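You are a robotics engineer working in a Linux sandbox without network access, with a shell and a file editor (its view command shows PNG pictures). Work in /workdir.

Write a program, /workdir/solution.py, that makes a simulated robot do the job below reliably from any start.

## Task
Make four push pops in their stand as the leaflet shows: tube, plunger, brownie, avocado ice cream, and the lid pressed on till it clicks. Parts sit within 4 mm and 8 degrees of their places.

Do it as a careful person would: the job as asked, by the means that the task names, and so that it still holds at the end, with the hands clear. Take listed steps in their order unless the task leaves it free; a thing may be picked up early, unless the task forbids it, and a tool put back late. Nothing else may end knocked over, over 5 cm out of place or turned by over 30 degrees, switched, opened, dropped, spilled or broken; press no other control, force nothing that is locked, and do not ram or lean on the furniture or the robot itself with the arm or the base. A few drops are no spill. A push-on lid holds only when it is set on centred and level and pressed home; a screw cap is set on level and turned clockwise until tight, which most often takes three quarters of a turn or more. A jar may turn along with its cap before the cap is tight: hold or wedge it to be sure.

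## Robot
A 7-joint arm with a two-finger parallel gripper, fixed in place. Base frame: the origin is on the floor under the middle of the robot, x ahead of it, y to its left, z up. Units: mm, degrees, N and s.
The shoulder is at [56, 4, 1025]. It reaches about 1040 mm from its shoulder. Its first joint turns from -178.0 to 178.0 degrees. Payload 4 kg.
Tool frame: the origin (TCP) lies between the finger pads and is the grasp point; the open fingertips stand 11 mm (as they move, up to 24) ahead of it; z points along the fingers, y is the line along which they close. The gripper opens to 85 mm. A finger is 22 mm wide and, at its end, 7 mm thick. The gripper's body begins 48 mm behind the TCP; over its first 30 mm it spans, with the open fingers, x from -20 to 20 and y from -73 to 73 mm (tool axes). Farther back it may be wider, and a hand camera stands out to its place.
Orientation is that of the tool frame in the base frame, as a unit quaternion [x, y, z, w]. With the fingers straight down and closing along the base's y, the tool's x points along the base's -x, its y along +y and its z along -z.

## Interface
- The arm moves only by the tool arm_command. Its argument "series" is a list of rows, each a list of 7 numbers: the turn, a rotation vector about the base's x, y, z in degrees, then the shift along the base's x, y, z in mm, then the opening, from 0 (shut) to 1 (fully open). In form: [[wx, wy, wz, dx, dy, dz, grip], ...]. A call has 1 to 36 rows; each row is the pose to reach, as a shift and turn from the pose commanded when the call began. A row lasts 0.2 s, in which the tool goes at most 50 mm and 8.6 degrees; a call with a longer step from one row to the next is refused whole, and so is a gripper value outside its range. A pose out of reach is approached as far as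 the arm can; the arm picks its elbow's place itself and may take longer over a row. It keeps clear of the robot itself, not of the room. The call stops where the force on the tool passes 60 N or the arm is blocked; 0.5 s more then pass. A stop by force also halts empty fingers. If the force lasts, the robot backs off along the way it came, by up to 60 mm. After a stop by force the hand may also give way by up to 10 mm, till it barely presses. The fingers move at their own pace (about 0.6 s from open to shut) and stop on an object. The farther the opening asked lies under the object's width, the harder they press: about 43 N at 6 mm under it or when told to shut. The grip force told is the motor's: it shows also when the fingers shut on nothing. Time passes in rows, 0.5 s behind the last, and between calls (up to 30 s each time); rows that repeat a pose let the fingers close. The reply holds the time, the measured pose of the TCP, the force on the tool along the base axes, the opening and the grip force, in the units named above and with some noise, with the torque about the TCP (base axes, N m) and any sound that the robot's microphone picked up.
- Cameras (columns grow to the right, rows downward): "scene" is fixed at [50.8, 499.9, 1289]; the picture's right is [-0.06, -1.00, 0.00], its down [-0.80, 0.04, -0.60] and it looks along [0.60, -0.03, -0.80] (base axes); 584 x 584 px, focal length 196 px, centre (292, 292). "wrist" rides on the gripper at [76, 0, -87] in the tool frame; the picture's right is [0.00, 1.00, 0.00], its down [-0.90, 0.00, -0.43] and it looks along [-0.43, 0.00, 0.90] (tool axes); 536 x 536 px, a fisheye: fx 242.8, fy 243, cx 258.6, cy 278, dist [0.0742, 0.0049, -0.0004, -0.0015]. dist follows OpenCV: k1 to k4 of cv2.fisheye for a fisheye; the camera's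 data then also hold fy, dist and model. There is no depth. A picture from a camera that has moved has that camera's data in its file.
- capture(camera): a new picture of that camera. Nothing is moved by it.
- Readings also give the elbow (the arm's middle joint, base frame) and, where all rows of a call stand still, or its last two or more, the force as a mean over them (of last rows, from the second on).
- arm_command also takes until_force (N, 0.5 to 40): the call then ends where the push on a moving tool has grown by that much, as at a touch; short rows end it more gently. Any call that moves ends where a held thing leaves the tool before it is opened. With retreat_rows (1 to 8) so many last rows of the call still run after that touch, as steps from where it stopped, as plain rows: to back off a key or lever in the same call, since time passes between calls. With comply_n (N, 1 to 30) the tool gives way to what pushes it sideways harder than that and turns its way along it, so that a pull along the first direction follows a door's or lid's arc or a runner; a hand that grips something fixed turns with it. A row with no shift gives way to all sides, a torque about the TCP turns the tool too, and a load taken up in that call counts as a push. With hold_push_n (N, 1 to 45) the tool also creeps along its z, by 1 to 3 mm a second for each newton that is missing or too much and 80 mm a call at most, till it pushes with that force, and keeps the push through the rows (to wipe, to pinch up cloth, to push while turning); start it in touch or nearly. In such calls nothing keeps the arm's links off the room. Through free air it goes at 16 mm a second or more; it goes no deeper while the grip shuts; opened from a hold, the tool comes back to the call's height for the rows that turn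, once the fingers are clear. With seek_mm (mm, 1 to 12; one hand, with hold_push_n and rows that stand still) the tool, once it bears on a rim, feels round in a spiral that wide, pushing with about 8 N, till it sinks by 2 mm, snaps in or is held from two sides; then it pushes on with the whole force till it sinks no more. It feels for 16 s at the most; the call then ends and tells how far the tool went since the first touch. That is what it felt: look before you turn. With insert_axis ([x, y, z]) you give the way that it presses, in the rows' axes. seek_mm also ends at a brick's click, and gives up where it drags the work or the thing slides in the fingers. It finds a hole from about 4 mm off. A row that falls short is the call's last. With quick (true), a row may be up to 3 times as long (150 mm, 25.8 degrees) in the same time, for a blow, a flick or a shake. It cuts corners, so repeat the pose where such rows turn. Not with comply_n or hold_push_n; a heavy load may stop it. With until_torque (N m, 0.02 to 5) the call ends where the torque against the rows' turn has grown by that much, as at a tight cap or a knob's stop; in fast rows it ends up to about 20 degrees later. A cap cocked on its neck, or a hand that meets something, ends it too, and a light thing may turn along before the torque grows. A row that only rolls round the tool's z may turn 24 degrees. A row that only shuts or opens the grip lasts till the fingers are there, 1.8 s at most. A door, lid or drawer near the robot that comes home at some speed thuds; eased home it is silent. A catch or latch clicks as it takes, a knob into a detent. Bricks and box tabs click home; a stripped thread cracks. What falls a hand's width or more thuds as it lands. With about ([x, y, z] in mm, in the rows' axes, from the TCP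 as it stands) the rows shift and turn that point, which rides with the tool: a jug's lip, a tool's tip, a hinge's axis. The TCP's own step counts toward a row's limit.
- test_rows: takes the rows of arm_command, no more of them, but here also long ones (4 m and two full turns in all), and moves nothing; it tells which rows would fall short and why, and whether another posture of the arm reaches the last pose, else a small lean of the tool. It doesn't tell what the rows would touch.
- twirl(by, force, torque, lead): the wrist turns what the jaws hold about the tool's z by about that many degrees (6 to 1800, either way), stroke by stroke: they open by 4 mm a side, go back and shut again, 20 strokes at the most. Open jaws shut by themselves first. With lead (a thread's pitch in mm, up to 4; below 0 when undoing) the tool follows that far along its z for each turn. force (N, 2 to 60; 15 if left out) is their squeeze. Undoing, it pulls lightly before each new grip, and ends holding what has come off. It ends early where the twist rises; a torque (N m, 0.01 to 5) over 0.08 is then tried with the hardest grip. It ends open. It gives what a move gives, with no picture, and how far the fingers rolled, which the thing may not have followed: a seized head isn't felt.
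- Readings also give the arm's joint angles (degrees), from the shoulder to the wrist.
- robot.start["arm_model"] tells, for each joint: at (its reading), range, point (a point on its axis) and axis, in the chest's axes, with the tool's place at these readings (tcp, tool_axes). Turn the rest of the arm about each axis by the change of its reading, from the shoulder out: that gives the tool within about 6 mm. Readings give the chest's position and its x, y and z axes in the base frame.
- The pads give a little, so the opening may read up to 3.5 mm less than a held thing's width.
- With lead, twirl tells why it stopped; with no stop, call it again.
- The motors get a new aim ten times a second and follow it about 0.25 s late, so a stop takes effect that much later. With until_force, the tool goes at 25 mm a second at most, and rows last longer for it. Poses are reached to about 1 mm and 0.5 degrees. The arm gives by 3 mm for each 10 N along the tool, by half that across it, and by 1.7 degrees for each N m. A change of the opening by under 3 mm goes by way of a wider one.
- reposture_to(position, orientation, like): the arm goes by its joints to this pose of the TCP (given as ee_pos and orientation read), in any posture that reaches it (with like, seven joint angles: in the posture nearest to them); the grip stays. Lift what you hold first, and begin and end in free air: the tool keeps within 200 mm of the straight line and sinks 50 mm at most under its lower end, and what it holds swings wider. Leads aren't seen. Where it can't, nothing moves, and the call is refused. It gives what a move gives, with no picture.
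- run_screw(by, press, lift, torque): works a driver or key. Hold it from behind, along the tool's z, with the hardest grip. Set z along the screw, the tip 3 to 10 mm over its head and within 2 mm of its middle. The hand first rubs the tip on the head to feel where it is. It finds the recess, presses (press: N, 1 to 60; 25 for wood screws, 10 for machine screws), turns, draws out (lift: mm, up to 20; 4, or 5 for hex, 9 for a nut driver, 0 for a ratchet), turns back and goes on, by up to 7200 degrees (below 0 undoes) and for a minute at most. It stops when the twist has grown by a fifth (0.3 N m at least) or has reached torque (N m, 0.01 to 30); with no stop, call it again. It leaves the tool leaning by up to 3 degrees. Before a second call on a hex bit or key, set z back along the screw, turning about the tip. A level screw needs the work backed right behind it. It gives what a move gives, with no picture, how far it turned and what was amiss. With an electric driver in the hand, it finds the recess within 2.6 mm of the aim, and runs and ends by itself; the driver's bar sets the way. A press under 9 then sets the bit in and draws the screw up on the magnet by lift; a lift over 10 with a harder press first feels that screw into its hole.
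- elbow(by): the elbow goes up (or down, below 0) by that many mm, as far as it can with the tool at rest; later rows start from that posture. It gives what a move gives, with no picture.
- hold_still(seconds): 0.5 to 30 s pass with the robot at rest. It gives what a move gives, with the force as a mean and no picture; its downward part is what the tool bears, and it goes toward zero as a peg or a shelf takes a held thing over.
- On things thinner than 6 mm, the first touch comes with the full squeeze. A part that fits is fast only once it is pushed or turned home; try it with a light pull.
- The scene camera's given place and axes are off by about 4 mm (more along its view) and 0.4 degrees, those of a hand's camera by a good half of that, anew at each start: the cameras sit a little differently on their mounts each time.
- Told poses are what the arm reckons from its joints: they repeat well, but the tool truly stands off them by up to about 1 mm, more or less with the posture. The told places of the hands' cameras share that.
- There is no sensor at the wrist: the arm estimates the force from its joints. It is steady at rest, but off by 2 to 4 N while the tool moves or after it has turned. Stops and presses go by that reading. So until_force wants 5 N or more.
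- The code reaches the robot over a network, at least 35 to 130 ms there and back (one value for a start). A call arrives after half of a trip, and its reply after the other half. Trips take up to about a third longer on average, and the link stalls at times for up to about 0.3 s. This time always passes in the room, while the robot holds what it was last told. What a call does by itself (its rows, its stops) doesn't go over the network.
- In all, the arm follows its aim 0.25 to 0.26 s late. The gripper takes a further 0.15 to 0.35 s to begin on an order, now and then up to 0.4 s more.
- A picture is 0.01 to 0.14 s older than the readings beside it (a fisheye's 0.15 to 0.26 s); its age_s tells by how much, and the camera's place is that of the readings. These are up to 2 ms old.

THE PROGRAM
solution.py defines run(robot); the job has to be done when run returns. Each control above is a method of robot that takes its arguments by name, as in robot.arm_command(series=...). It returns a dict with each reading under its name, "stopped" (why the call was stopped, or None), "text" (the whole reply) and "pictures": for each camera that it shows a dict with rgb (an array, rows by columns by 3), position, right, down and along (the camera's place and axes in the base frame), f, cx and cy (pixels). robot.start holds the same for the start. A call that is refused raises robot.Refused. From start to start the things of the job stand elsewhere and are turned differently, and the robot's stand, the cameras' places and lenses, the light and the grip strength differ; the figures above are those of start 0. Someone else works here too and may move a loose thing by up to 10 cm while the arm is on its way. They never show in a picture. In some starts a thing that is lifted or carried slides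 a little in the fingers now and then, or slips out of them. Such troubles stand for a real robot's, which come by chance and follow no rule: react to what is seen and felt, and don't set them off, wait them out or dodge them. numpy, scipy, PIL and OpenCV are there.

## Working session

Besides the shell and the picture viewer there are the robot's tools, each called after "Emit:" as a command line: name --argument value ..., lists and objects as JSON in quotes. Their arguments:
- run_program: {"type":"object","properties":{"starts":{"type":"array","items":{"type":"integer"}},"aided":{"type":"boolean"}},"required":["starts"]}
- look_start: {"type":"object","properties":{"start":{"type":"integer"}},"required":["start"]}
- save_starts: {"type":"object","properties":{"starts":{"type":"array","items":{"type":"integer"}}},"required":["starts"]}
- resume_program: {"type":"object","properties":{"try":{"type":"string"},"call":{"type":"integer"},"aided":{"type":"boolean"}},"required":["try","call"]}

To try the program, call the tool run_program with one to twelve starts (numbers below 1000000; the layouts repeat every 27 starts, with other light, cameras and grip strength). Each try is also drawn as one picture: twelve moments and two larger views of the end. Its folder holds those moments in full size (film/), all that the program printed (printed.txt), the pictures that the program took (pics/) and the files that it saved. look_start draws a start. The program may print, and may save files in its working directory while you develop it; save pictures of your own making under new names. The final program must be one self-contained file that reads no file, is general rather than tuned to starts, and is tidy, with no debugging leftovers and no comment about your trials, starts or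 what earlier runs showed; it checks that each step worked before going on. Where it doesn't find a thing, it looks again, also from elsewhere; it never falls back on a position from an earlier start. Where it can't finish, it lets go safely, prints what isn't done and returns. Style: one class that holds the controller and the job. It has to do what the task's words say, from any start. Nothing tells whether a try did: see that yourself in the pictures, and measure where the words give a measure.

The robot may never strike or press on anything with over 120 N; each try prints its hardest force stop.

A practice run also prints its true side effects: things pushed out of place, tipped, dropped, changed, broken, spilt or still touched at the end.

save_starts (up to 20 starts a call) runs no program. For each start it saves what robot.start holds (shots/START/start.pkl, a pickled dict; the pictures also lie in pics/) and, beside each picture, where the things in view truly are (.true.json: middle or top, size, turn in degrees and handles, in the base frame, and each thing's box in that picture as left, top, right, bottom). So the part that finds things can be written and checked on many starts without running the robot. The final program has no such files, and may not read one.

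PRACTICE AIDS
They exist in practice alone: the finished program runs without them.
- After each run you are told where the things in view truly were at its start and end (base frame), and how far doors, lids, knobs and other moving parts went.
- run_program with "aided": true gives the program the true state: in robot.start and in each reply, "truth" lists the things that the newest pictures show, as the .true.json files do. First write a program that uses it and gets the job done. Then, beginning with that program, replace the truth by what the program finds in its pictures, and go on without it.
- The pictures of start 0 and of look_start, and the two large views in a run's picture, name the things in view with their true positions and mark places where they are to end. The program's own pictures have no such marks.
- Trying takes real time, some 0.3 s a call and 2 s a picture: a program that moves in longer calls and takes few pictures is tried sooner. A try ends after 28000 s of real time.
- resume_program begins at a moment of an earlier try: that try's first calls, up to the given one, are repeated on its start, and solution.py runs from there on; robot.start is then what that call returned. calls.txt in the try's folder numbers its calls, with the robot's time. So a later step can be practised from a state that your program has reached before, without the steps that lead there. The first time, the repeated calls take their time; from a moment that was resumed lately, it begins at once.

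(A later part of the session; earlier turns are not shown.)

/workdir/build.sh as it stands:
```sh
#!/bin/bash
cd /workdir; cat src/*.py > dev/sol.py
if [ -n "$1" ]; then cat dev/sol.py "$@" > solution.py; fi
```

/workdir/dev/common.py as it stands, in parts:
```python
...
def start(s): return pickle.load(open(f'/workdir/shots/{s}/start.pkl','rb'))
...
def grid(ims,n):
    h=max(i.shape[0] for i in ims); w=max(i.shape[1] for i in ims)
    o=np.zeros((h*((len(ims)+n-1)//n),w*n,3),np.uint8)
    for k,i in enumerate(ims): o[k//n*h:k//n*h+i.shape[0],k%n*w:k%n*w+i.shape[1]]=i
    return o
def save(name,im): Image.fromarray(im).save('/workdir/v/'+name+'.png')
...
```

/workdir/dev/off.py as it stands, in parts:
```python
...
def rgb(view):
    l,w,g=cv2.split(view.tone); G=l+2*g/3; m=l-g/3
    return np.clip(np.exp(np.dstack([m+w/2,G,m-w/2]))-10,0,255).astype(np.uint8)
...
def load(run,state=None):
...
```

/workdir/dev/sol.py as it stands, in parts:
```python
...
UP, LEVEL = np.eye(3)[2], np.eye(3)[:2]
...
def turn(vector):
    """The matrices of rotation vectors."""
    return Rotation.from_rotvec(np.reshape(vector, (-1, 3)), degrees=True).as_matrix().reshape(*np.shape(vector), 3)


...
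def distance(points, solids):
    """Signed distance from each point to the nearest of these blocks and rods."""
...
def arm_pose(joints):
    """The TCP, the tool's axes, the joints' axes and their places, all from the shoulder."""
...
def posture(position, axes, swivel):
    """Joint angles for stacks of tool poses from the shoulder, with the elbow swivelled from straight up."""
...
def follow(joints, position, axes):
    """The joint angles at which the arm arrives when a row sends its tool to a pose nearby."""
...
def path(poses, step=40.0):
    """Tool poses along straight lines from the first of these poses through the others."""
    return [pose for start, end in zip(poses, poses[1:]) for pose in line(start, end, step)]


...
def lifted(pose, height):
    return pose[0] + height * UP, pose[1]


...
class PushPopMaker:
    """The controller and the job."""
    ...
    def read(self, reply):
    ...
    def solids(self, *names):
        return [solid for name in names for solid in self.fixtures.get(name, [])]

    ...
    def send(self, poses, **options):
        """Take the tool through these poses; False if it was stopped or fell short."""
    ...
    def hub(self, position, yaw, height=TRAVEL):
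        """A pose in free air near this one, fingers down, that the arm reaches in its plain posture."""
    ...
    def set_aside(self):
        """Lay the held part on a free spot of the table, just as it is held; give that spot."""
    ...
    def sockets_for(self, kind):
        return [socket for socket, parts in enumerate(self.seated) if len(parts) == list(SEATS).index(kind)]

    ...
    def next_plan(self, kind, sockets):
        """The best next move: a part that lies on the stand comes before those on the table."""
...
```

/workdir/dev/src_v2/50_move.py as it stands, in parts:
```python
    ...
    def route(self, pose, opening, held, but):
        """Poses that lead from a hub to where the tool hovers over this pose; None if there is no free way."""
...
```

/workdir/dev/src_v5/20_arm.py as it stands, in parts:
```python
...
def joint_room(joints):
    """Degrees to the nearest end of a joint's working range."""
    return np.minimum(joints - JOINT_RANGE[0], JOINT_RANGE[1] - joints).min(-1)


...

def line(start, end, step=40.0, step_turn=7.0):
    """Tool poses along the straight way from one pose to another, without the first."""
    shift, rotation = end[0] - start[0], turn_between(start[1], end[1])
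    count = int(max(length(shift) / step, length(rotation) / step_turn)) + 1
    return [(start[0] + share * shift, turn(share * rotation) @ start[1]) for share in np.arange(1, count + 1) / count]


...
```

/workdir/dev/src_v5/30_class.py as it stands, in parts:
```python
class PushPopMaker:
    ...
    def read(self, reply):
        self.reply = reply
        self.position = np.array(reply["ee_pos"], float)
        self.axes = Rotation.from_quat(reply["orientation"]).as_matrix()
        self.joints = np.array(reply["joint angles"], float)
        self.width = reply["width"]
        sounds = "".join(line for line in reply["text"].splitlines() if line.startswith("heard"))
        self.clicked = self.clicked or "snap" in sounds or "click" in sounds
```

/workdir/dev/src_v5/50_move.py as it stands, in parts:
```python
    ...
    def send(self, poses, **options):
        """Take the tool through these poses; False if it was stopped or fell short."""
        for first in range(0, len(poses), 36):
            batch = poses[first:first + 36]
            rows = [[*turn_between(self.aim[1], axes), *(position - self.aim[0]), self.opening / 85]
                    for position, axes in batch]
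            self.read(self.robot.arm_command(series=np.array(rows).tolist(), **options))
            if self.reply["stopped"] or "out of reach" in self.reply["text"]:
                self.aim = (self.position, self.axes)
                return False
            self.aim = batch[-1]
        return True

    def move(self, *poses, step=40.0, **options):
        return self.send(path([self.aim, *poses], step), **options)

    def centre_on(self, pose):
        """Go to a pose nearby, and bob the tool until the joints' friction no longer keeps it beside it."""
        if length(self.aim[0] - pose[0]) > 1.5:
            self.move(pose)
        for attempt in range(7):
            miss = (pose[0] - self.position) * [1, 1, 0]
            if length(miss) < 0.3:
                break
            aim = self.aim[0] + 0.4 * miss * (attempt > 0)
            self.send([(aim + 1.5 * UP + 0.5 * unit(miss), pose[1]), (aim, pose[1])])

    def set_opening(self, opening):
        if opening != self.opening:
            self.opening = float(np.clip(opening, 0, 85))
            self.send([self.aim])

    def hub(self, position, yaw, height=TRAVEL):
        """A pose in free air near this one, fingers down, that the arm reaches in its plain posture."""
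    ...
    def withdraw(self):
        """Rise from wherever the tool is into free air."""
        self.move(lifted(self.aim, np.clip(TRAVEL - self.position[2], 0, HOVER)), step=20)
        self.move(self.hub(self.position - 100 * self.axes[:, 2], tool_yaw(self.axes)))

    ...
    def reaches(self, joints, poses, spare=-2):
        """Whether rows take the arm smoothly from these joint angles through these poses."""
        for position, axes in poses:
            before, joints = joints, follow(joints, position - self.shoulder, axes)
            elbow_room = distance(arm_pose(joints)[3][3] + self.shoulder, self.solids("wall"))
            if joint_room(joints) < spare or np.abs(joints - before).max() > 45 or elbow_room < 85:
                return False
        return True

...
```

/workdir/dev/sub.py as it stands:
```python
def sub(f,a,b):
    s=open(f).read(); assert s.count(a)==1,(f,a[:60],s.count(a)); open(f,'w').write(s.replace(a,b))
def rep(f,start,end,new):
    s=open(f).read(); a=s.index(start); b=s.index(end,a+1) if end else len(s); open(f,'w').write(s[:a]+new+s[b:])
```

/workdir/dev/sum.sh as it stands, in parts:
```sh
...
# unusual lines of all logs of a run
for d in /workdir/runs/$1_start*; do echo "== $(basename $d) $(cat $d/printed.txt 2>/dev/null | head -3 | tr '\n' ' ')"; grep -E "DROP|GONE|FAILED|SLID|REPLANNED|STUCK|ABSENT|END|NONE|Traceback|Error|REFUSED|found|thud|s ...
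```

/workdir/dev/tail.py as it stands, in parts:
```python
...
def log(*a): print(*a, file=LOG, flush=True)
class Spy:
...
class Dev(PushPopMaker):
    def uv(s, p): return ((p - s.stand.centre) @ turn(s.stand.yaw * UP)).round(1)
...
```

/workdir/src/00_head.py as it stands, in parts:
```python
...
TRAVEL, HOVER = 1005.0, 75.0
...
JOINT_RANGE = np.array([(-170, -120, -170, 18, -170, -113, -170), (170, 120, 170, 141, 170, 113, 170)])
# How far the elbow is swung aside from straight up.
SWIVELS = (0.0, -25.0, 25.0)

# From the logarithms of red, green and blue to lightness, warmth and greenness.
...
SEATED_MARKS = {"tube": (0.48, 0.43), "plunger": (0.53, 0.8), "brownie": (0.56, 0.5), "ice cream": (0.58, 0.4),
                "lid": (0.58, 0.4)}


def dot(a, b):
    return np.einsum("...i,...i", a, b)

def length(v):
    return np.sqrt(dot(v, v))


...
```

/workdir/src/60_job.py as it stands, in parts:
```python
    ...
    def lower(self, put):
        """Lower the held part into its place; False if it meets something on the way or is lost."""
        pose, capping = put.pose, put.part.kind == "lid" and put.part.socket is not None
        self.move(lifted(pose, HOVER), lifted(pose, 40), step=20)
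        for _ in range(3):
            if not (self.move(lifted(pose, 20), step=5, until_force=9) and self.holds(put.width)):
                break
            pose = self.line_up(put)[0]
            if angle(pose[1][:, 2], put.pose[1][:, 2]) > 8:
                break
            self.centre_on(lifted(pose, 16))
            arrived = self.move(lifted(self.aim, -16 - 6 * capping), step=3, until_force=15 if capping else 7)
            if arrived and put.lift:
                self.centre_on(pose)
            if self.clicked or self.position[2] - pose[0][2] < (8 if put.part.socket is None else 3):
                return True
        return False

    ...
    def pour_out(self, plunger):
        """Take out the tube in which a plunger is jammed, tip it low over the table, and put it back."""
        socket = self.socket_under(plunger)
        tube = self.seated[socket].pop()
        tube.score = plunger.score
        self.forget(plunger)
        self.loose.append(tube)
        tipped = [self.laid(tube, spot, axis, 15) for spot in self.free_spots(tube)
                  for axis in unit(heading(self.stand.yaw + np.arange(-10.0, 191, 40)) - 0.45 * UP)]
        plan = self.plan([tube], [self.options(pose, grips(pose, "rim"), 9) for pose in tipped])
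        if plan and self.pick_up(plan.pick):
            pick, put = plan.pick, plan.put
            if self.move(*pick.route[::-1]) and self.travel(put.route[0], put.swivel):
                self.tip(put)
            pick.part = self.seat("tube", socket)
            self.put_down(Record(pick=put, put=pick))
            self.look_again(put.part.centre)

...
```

```bash
cd /workdir/dev && export OMP_NUM_THREADS=1 && cat > t68.py <<'E'
from off import *
m,view,nos=load('030_start54',217); p=m.next_plan('plunger',m.sockets_for('plunger')); put=p.put; hub=put.route[0]
print('shoulder',m.uv(m.shoulder),'swivel',put.swivel,m.uv(put.pose[0]),put.pose[1][:,2]@turn(m.stand.yaw*UP),[m.uv(r[0]) for r in put.route],'wall',distance(m.stand.centre,m.solids('wall')), m.robot.start['pictures']['scene']['position'])
j=posture(hub[0]-m.shoulder,hub[1],put.swivel)
for i,(pos,ax) in enumerate(path(put.route+[put.pose],30)):
    j=follow(j,pos-m.shoulder,ax); pl=arm_pose(j)[3]+m.shoulder
    if i%2==0: print(i,pos[2].round(),j.round(),'elbow',pl[3].round(),m.uv(pl[3]),'wrist',pl[5].round(),distance(pl[3],m.solids('wall')))
from PIL import Image
F=sorted(glob.glob('/workdir/runs/030_start54/film/*'))
save('a',grid([np.array(Image.open(F[0]).convert('RGB')),np.array(Image.open(F[3]).convert('RGB')),rgb(view(235))],3))
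E
python t68.py
```

```text
shoulder [-542.  -43. 1025.] swivel 0.0 [ -10. -120.  914.] [ 0.75  0.43 -0.5 ] [array([ -85., -163., 1005.]), array([ -10., -120.,  989.])] wall 431.21887 [  50.8  499.9 1289. ]
0 1003.0 [27. 22. -1. 87. -5. 66. 49.] elbow [ 207.   61. 1415.] [-395. -103. 1415.] wrist [ 462.  213. 1311.] 327.76868
2 1000.0 [ 19.  19.  -5.  96. -17.  54.  60.] elbow [ 194.   33. 1422.] [-423. -114. 1422.] wrist [ 449.  164. 1291.] 316.84473
4 996.0 [  8.  19. -12. 104. -35.  43.  79.] elbow [ 196.    8. 1423.] [-440. -133. 1423.] wrist [ 437.  120. 1255.] 297.87183
6 993.0 [ -4.  22. -23. 112. -59.  36. 106.] elbow [ 219.  -24. 1414.] [-446. -172. 1414.] wrist [ 428.   86. 1205.] 258.88483
8 989.0 [-15.  31. -34. 118. -85.  35. 138.] elbow [ 267.  -68. 1385.] [-443. -237. 1385.] wrist [ 422.   63. 1144.] 193.83173
10 939.0 [-14.  39. -34. 120. -95.  33. 153.] elbow [ 311.  -77. 1353.] [-418. -275. 1353.] wrist [ 422.   63. 1094.] 156.38562
```

View /workdir/v/a.png

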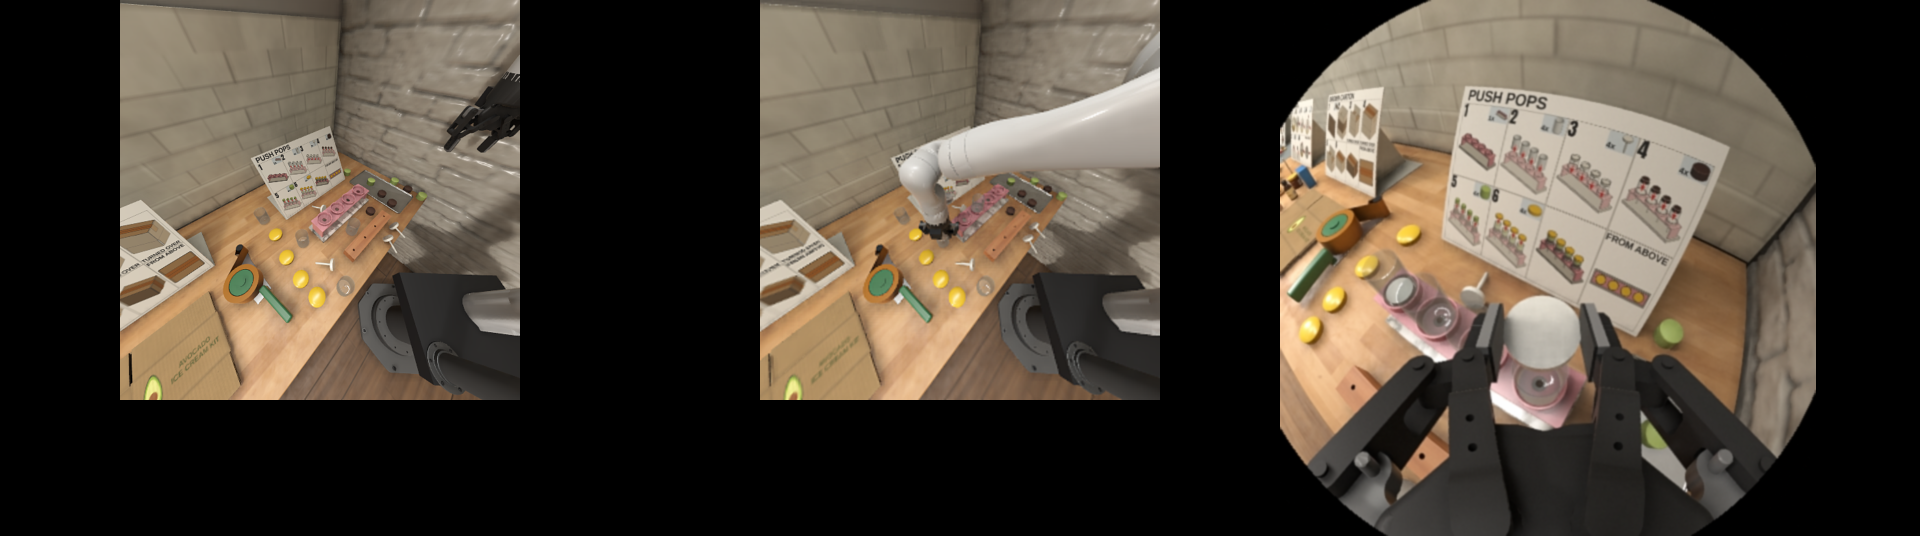

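```bash
cd /workdir && sed -n 228,238p runs/030_start54/calls.txt; grep -rh -m1 "joints allow" runs/*/printed.txt runs/*/log.txt | head -3 | cut -c1-400; cat > dev/exp8.py <<'E'

def run(robot):
    m = Dev(Spy(robot)); t = time.time()
    try:
        S = pickle.load(open('/workdir/runs/030_start54/state0217.pkl', 'rb')); vars(m).update(S); m.read(robot.start)
        put = PushPopMaker.next_plan(m, 'plunger', m.sockets_for('plunger')).put; m.aim = put.route[0]; m.opening = 31.; j = m.joints
        log(m.joints, m.position, put.route[0][0])
        for pose in path(put.route + [lifted(put.pose, 40)]):
            m.send([pose]); j = follow(j, pose[0] - m.shoulder, pose[1]); room = distance(np.array(m.reply['elbow']), m.solids('wall'))
            log(m.joints, j.round(), m.reply['elbow'], (arm_pose(m.joints)[3][3] + m.shoulder), room, [l for l in m.reply['text'].split('\n') if 'allow' in l])
            if room < 110: break
    except Exception: log(traceback.format_exc()); print('CRASH')
E
./build.sh dev/tail.py dev/exp8.py
```

```text
228 329.6 s arm_command
229 330.7 s arm_command
230 331.7 s arm_command
231 333.8 s arm_command
232 336.2 s reposture_to
233 338.7 s arm_command
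234 339.8 s hold_still
235 339.8 s capture
236 341.1 s arm_command
237 343.2 s arm_command
238 344.4 s arm_command
joints allow a turn about the tool's z of: [80.0, -280.0]
joints allow a turn about the tool's z of: [150.0, -190.0]
joints allow a turn about the tool's z of: [330.0, -30.0]
```

Emit:
resume_program --try "runs/030_start54" --call 232

```text
start 54: the program ran to its end; ended at 345 s after 10 calls; force stops 0; side effects: pop plunger3 is still touched; pop plunger3 does not stay where it was left; picture: runs/031_start54/film.png
truly, at the start (base frame, mm): push pop stand middle [414.0, 414.0, 786.0], turned -45.0 degrees; push pop tube middle [109.0, 424.0, 777.0], turned 165.0 degrees; plunger middle [181.0, 492.0, 753.0], turned -7.0 degrees; brownie round middle [582.0, 32.0, 751.0], turned 164.0 degrees; avocado ice cream round middle [528.0, -17.0, 755.0], turned -22.0 degrees; push pop tube middle [324.0, 373.0, 777.0], turned 133.0 degrees; plunger middle [440.0, 527.0, 752.0], turned -30.0 degrees; brownie round middle [428.0, 269.0, 751.0], turned 154.0 degrees; avocado ice cream round middle [639.0, 90.0, 755.0], turned 28.0 degrees; push pop tube middle [266.0, 581.0, 777.0], turned 158.0 degrees; plunger middle [264.0, 213.0, 745.0], turned 119.0 degrees; brownie round middle [478.0, 153.0, 755.0], turned 107.0 degrees; avocado ice cream round middle [628.0, 228.0, 759.0], turned -37.0 degrees; push pop tube middle [367.0, 775.0, 777.0], turned 147.0 degrees; plunger middle [325.0, 166.0, 749.0], turned 137.0 degrees; brownie round middle [540.0, 187.0, 755.0], turned 29.0 degrees
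truly, at the end (base frame, mm): push pop stand middle [414.0, 414.0, 786.0], turned -45.0 degrees; push pop tube middle [441.0, 387.0, 855.0], turned 165.0 degrees; plunger middle [332.0, 494.0, 797.0], turned 48.0 degrees; brownie round middle [582.0, 32.0, 751.0], turned 164.0 degrees; avocado ice cream round middle [528.0, -17.0, 755.0], turned -22.0 degrees; push pop tube middle [387.0, 441.0, 855.0], turned 133.0 degrees; plunger middle [440.0, 527.0, 752.0], turned -30.0 degrees; brownie round middle [428.0, 269.0, 751.0], turned 154.0 degrees; avocado ice cream round middle [639.0, 90.0, 755.0], turned 28.0 degrees; push pop tube middle [333.0, 494.0, 855.0], turned 158.0 degrees; plunger middle [264.0, 213.0, 745.0], turned 119.0 degrees; brownie round middle [478.0, 153.0, 755.0], turned 107.0 degrees; avocado ice cream round middle [628.0, 228.0, 759.0], turned -37.0 degrees; push pop tube middle [494.0, 333.0, 855.0], turned -168.0 degrees; plunger middle [492.0, 338.0, 913.0], turned 166.0 degrees; brownie round middle [540.0, 187.0, 755.0], turned 29.0 degrees
```

```bash
cd /workdir && cut -c1-330 runs/031_start54/log.txt; cat runs/02[14]*/log.txt runs/030*/log.txt | grep "carry.*low" | awk '{print int($8/3)*3}' | sort -n | uniq -c | tr '\n' ';'; cat runs/02[14]*/log.txt runs/030*/log.txt | grep -c HUB
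```

```text
[28.8 24.2 -1.9 83.2  0.9 72.5 44.1] [ 469.   237.8 1005.3] [ 468.6  238.1 1005. ]
[25.5 22.2 -3.4 87.3 -3.9 66.  47.7] [25. 22. -3. 87. -4. 66. 48.] [205.1, 63.2, 1415.0] [ 208.6   57.9 1414.3] 330.47632 ["joints allow a turn about the tool's z of: [270.0, -190.0]"]
[21.4 20.5 -5.3 91.5 -9.6 59.7 53. ] [ 22.  20.  -5.  91. -10.  60.  53.] [199.0, 49.0, 1419.0] [ 201.5   42.9 1418.9] 324.74146 ["joints allow a turn about the tool's z of: [270.0, -180.0]"]
[ 17.1  19.1  -7.5  95.9 -16.3  53.3  59.4] [ 17.  19.  -7.  96. -16.  53.  59.] [192.9, 35.0, 1422.9] [ 195.1   29.3 1422.3] 319.14807 ["joints allow a turn about the tool's z of: [270.0, -180.0]"]
[ 12.1  18.9 -10.5  99.9 -24.3  47.8  67.6] [ 12.  19. -10. 100. -24.  48.  68.] [192.9, 23.0, 1423.0] [ 195.7   17.1 1422.8] 310.65845 ["joints allow a turn about the tool's z of: [260.0, -180.0]"]
[  6.3  19.1 -14.5 104.2 -34.1  42.7  78.1] [  7.  19. -14. 104. -34.  43.  78.] [196.1, 8.9, 1423.0] [ 198.2    3.5 1422.3] 298.42157 ["joints allow a turn about the tool's z of: [270.0, -180.0]"]
[ -1.7  20.8 -22.4 108.  -43.5  37.5  89.1] [  0.  20. -19. 108. -45.  39.  91.] [207.0, -10.1, 1419.1] [ 209.   -16.1 1418.1] 277.27612 ["joints allow a turn about the tool's z of: [280.0, -180.0]"]
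[-12.   24.5 -33.5 111.3 -52.7  32.7 100.8] [ -6.  23. -25. 112. -58.  36. 105.] [226.1, -42.0, 1408.9] [ 228.2  -47.7 1407.6] 241.2091 ["joints allow a turn about the tool's z of: [290.0, -180.0]"]
[-22.1  31.  -46.5 115.  -62.8  25.6 114.8] [-13.  27. -32. 115. -71.  33. 121.] [255.1, -86.9, 1387.8] [ 256.4  -92.4 1385.4] 188.94818 ["joints allow a turn about the tool's z of: [300.0, -180.0]"]
[-30.6  42.5 -60.7 117.2 -69.   16.4 128.2] [-18.  32. -38. 118. -84.  33. 137.] [296.9, -150.0, 1339.0] [ 298.7 -154.8 1334.9] 114.76495 ["joints allow a turn about the tool's z of: [310.0, -190.0]"]
  #10 arm_command ['the upper arm leant on something, up to 78 N', 'stopped in row 1: the arm was blocked (upper arm on something outside); the commanded pose is now the measured one'] z 963.8 F [-4.0, 8.8, 6.9] w 42.3
[-31.9  52.2 -67.8 118.8 -73.2   5.6 139.1] [-17.  38. -38. 119. -91.  30. 149.] [335.2, -181.8, 1287.1] [ 336.  -185.6 1282.6] 65.19916 ["joints allow a turn about the tool's z of: [320.0, -280.0]"]
    644 0;      3 3;      3 6;      4 9;      1 12;      2 15;      1 39;12
```

```bash
cd /workdir && grep -n "step_turn\| line(" src/*.py | cut -c1-150; cat > /tmp/e.py <<'E'
import sys; sys.path.insert(0,'dev')
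from sub import *
sub('src/20_arm.py','''def line(start, end, step=40.0, step_turn=7.0):
    """Tool poses along the straight way from one pose to another, without the first."""''','''def line(start, end, step=40.0, stops=0):
    """Tool poses along the straight way from one pose to another, with at least so many stops, without the first."""''')
sub('src/20_arm.py','length(rotation) / step_turn))','length(rotation) / 7, stops))')
rep('src/50_move.py','''    def move(self''','''    def centre_on''','''    def move(self, *poses, step=40.0, **options):
        """Like send(), along straight lines; it ends early rather than take the elbow to the wall.

        No joint is hurried, since the arm would swing its elbow aside to keep up.
        """
        joints, rows = self.joints, [self.aim]
        least_room = min(ELBOW_ROOM - 12, self.elbow_room(joints) - 2)
        for position, axes in path([self.aim, *poses], step):
            before, joints = joints, follow(joints, position - self.shoulder, axes)
            if self.elbow_room(joints) < least_room:
                self.send(rows[1:], **options)
                self.read(self.robot.elbow(by=80))
                return False
            rows += line(rows[-1], (position, axes), stops=min(np.abs(joints - before).max() // 8, 5))
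        return self.send(rows[1:], **options)

    def elbow_room(self, joints):
        return distance(arm_pose(joints)[3][3] + self.shoulder, self.solids("wall"))

''')
sub('src/50_move.py','''            elbow_room = distance(arm_pose(joints)[3][3] + self.shoulder, self.solids("wall"))
            if joint_room(joints) < spare or np.abs(joints - before).max() > 45 or elbow_room < 85:''','''            if joint_room(joints) < spare or np.abs(joints - before).max() > 45 or self.elbow_room(joints) < ELBOW_ROOM:''')
sub('src/00_head.py','''# How far the elbow is swung aside from straight up.
SWIVELS = (0.0, -25.0, 25.0)
''','''# How far the elbow is swung aside from straight up, and how far its middle keeps from the wall.
SWIVELS, ELBOW_ROOM = (0.0, -25.0, 25.0), 100.0
''')
E
python /tmp/e.py; awk 'length>120' src/*.py; cat > dev/exp8.py <<'E'

def run(robot):
    m = Dev(Spy(robot)); t = time.time()
    try:
        S = pickle.load(open('/workdir/runs/030_start54/state0217.pkl', 'rb')); vars(m).update(S); m.read(robot.start)
        put = PushPopMaker.next_plan(m, 'plunger', m.sockets_for('plunger')).put; m.aim = put.route[0]; m.opening = 31.; j = m.joints
        for pose in path(put.route + [lifted(put.pose, 40)]):
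            m.move(pose); j = follow(j, pose[0] - m.shoulder, pose[1]); room = distance(np.array(m.reply['elbow']), m.solids('wall'))
            log(m.joints, j.round(), room)
            if room < 170: break
        log(m.move(*put.route[::-1]), m.joints)
        global ELBOW_ROOM; ELBOW_ROOM = 240
        log(m.move(*put.route[1:]), m.joints, m.elbow_room(m.joints), m.position - m.aim[0])
        m.withdraw(); log(m.joints, m.position - m.aim[0], m.axes[:, 2]); m.set_aside()
    except Exception: log(traceback.format_exc()); print('CRASH')
E
./build.sh dev/tail.py dev/exp8.py
```

```text
src/20_arm.py:47:def line(start, end, step=40.0, step_turn=7.0):
src/20_arm.py:50:    count = int(max(length(shift) / step, length(rotation) / step_turn)) + 1
src/20_arm.py:56:    return [pose for start, end in zip(poses, poses[1:]) for pose in line(start, end, step)]
src/50_move.py:167:            if self.reaches(self.joints, way + line(way[-1], put.pose) + line(way[-1], put.route[0]), 1):
```

Emit:
resume_program --try "runs/030_start54" --call 232

```text
start 54: the program ran to its end; ended at 361 s after 16 calls; force stops 0; side effects: pop plunger3 is still touched; picture: runs/032_start54/film.png
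truly, at the start (base frame, mm): push pop stand middle [414.0, 414.0, 786.0], turned -45.0 degrees; push pop tube middle [109.0, 424.0, 777.0], turned 165.0 degrees; plunger middle [181.0, 492.0, 753.0], turned -7.0 degrees; brownie round middle [582.0, 32.0, 751.0], turned 164.0 degrees; avocado ice cream round middle [528.0, -17.0, 755.0], turned -22.0 degrees; push pop tube middle [324.0, 373.0, 777.0], turned 133.0 degrees; plunger middle [440.0, 527.0, 752.0], turned -30.0 degrees; brownie round middle [428.0, 269.0, 751.0], turned 154.0 degrees; avocado ice cream round middle [639.0, 90.0, 755.0], turned 28.0 degrees; push pop tube middle [266.0, 581.0, 777.0], turned 158.0 degrees; plunger middle [264.0, 213.0, 745.0], turned 119.0 degrees; brownie round middle [478.0, 153.0, 755.0], turned 107.0 degrees; avocado ice cream round middle [628.0, 228.0, 759.0], turned -37.0 degrees; push pop tube middle [367.0, 775.0, 777.0], turned 147.0 degrees; plunger middle [325.0, 166.0, 749.0], turned 137.0 degrees; brownie round middle [540.0, 187.0, 755.0], turned 29.0 degrees
truly, at the end (base frame, mm): push pop stand middle [414.0, 414.0, 786.0], turned -45.0 degrees; plunger middle [332.0, 494.0, 797.0], turned 48.0 degrees; brownie round middle [582.0, 32.0, 751.0], turned 164.0 degrees; avocado ice cream round middle [528.0, -17.0, 755.0], turned -22.0 degrees; push pop tube middle [387.0, 441.0, 855.0], turned 133.0 degrees; plunger middle [440.0, 527.0, 752.0], turned -30.0 degrees; brownie round middle [428.0, 269.0, 751.0], turned 154.0 degrees; avocado ice cream round middle [639.0, 90.0, 755.0], turned 28.0 degrees; push pop tube middle [333.0, 494.0, 855.0], turned 158.0 degrees; plunger middle [264.0, 213.0, 745.0], turned 119.0 degrees; brownie round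 middle [478.0, 153.0, 755.0], turned 107.0 degrees; avocado ice cream round middle [628.0, 228.0, 759.0], turned -37.0 degrees; plunger middle [197.0, 460.0, 971.0], turned -135.0 degrees; brownie round middle [540.0, 187.0, 755.0], turned 29.0 degrees; push pop lid middle [80.0, 515.0, 749.0], turned -52.0 degrees; push pop lid middle [130.0, 574.0, 749.0], turned -45.0 degrees
CRASH
```

```bash
cd /workdir && cut -c1-230 runs/032_start54/log.txt
```

```text
[25.5 22.2 -3.4 87.3 -3.9 66.  47.7] [25. 22. -3. 87. -4. 66. 48.] 330.47632
[21.4 20.5 -5.3 91.5 -9.6 59.7 53. ] [ 22.  20.  -5.  91. -10.  60.  53.] 324.74146
[ 17.1  19.1  -7.5  95.9 -16.3  53.3  59.4] [ 17.  19.  -7.  96. -16.  53.  59.] 319.14807
[ 11.9  18.8 -10.6 100.2 -24.7  47.6  68.1] [ 12.  19. -10. 100. -24.  48.  68.] 309.951
[  6.4  19.1 -14.5 104.1 -34.   42.7  78. ] [  7.  19. -14. 104. -34.  43.  78.] 299.12903
[ -0.2  20.5 -19.9 108.2 -45.5  38.2  90.9] [  0.  20. -19. 108. -45.  39.  91.] 281.51953
[ -6.8  23.  -26.1 111.9 -57.8  35.1 105.1] [ -6.  23. -25. 112. -58.  36. 105.] 257.47656
[-11.7  26.7 -30.7 115.1 -71.7  34.1 121.5] [-13.  27. -32. 115. -71.  33. 121.] 229.26373
[-15.8  31.6 -35.2 117.9 -84.9  34.5 138.5] [-18.  32. -38. 118. -84.  33. 137.] 196.10211
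[-15.1  36.7 -34.7 119.8 -92.   32.9 149.7] [-17.  38. -38. 119. -91.  30. 149.] 169.87762
True [28.1 24.4 -2.8 83.   1.2 72.6 43.8]
  #13 elbow ['out of reach, approached as far as the arm can: row 1'] z 992.3 F [0.5, -1.6, -3.1] w 42.3
False [  6.2  21.   -8.7 112.3 -64.8  41.3 110.4] 284.75134 [ 0.1  0.1 -0.3]
[34.8 23.6  7.8 84.3 -3.2 72.1 48.1] [-0.3 -0.4 -0.8] [ 0. -0. -1.]
Traceback (most recent call last):
  File "solution.py", line 1925, in run
    m.withdraw(); log(m.joints, m.position - m.aim[0], m.axes[:, 2]); m.set_aside()
                                                                      ~~~~~~~~~~~^^
  File "solution.py", line 1683, in set_aside
    part = carried(self.held, hub)
  File "solution.py", line 596, in carried
    return Record(kind=part.kind, centre=pose[0] + pose[1] @ part.centre, axis=pose[1] @ part.axis)
                       ^^^^^^^^^
AttributeError: 'NoneType' object has no attribute 'kind'
```

```bash
cd /workdir && export OMP_NUM_THREADS=1 && cat > /tmp/e.py <<'E'
import sys; sys.path.insert(0,'dev')
from sub import *
sub('src/30_class.py','''        self.clicked = self.clicked or "snap" in sounds or "click" in sounds
''','''        self.clicked = self.clicked or "snap" in sounds or "click" in sounds
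        for sign, incident in INCIDENTS.items():
            if sign in reply["text"]:
                print(f"At {reply['t']:.0f} s {incident}.")
''')
sub('src/00_head.py','''                "lid": (0.58, 0.4)}
''','''                "lid": (0.58, 0.4)}

# What is told to the operator when a reply of the robot holds these words.
INCIDENTS = {"leant on": "the arm touched something", "left the tool": "a part slipped out of the fingers"}
''')
sub('src/50_move.py','''if self.reply["stopped"] or "out of reach" in self.reply["text"]:''','''if self.reply["stopped"] or any(sign in self.reply["text"] for sign in ("out of reach", "leant on")):''')
sub('src/60_job.py','''        self.move(lifted(pose, HOVER), lifted(pose, 40), step=20)
''','''        if not self.move(lifted(pose, HOVER), lifted(pose, 40), step=20):
            return False
''')
sub('src/60_job.py','''        tube = self.seated[socket].pop()
''','''        print(f"The plunger of push pop {socket + 1} is jammed and is being poured out.")
        tube = self.seated[socket].pop()
''')
sub('dev/sum.sh','|thud|stopped|left the|NOTE"','|thud|left the|NOTE|leant|elbow|blocked|out of reach"')
sub('dev/sum.sh','|found|','|')
E
python /tmp/e.py; awk 'length>120' src/*.py; ./build.sh dev/tail.py; cat runs/02[14]*/log.txt runs/030*/log.txt | grep -c "out of reach"; cat runs/02[14]*/log.txt runs/030*/log.txt | grep -B3 "out of reach" | cut -c1-120 | head -20
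```

```text
0
```

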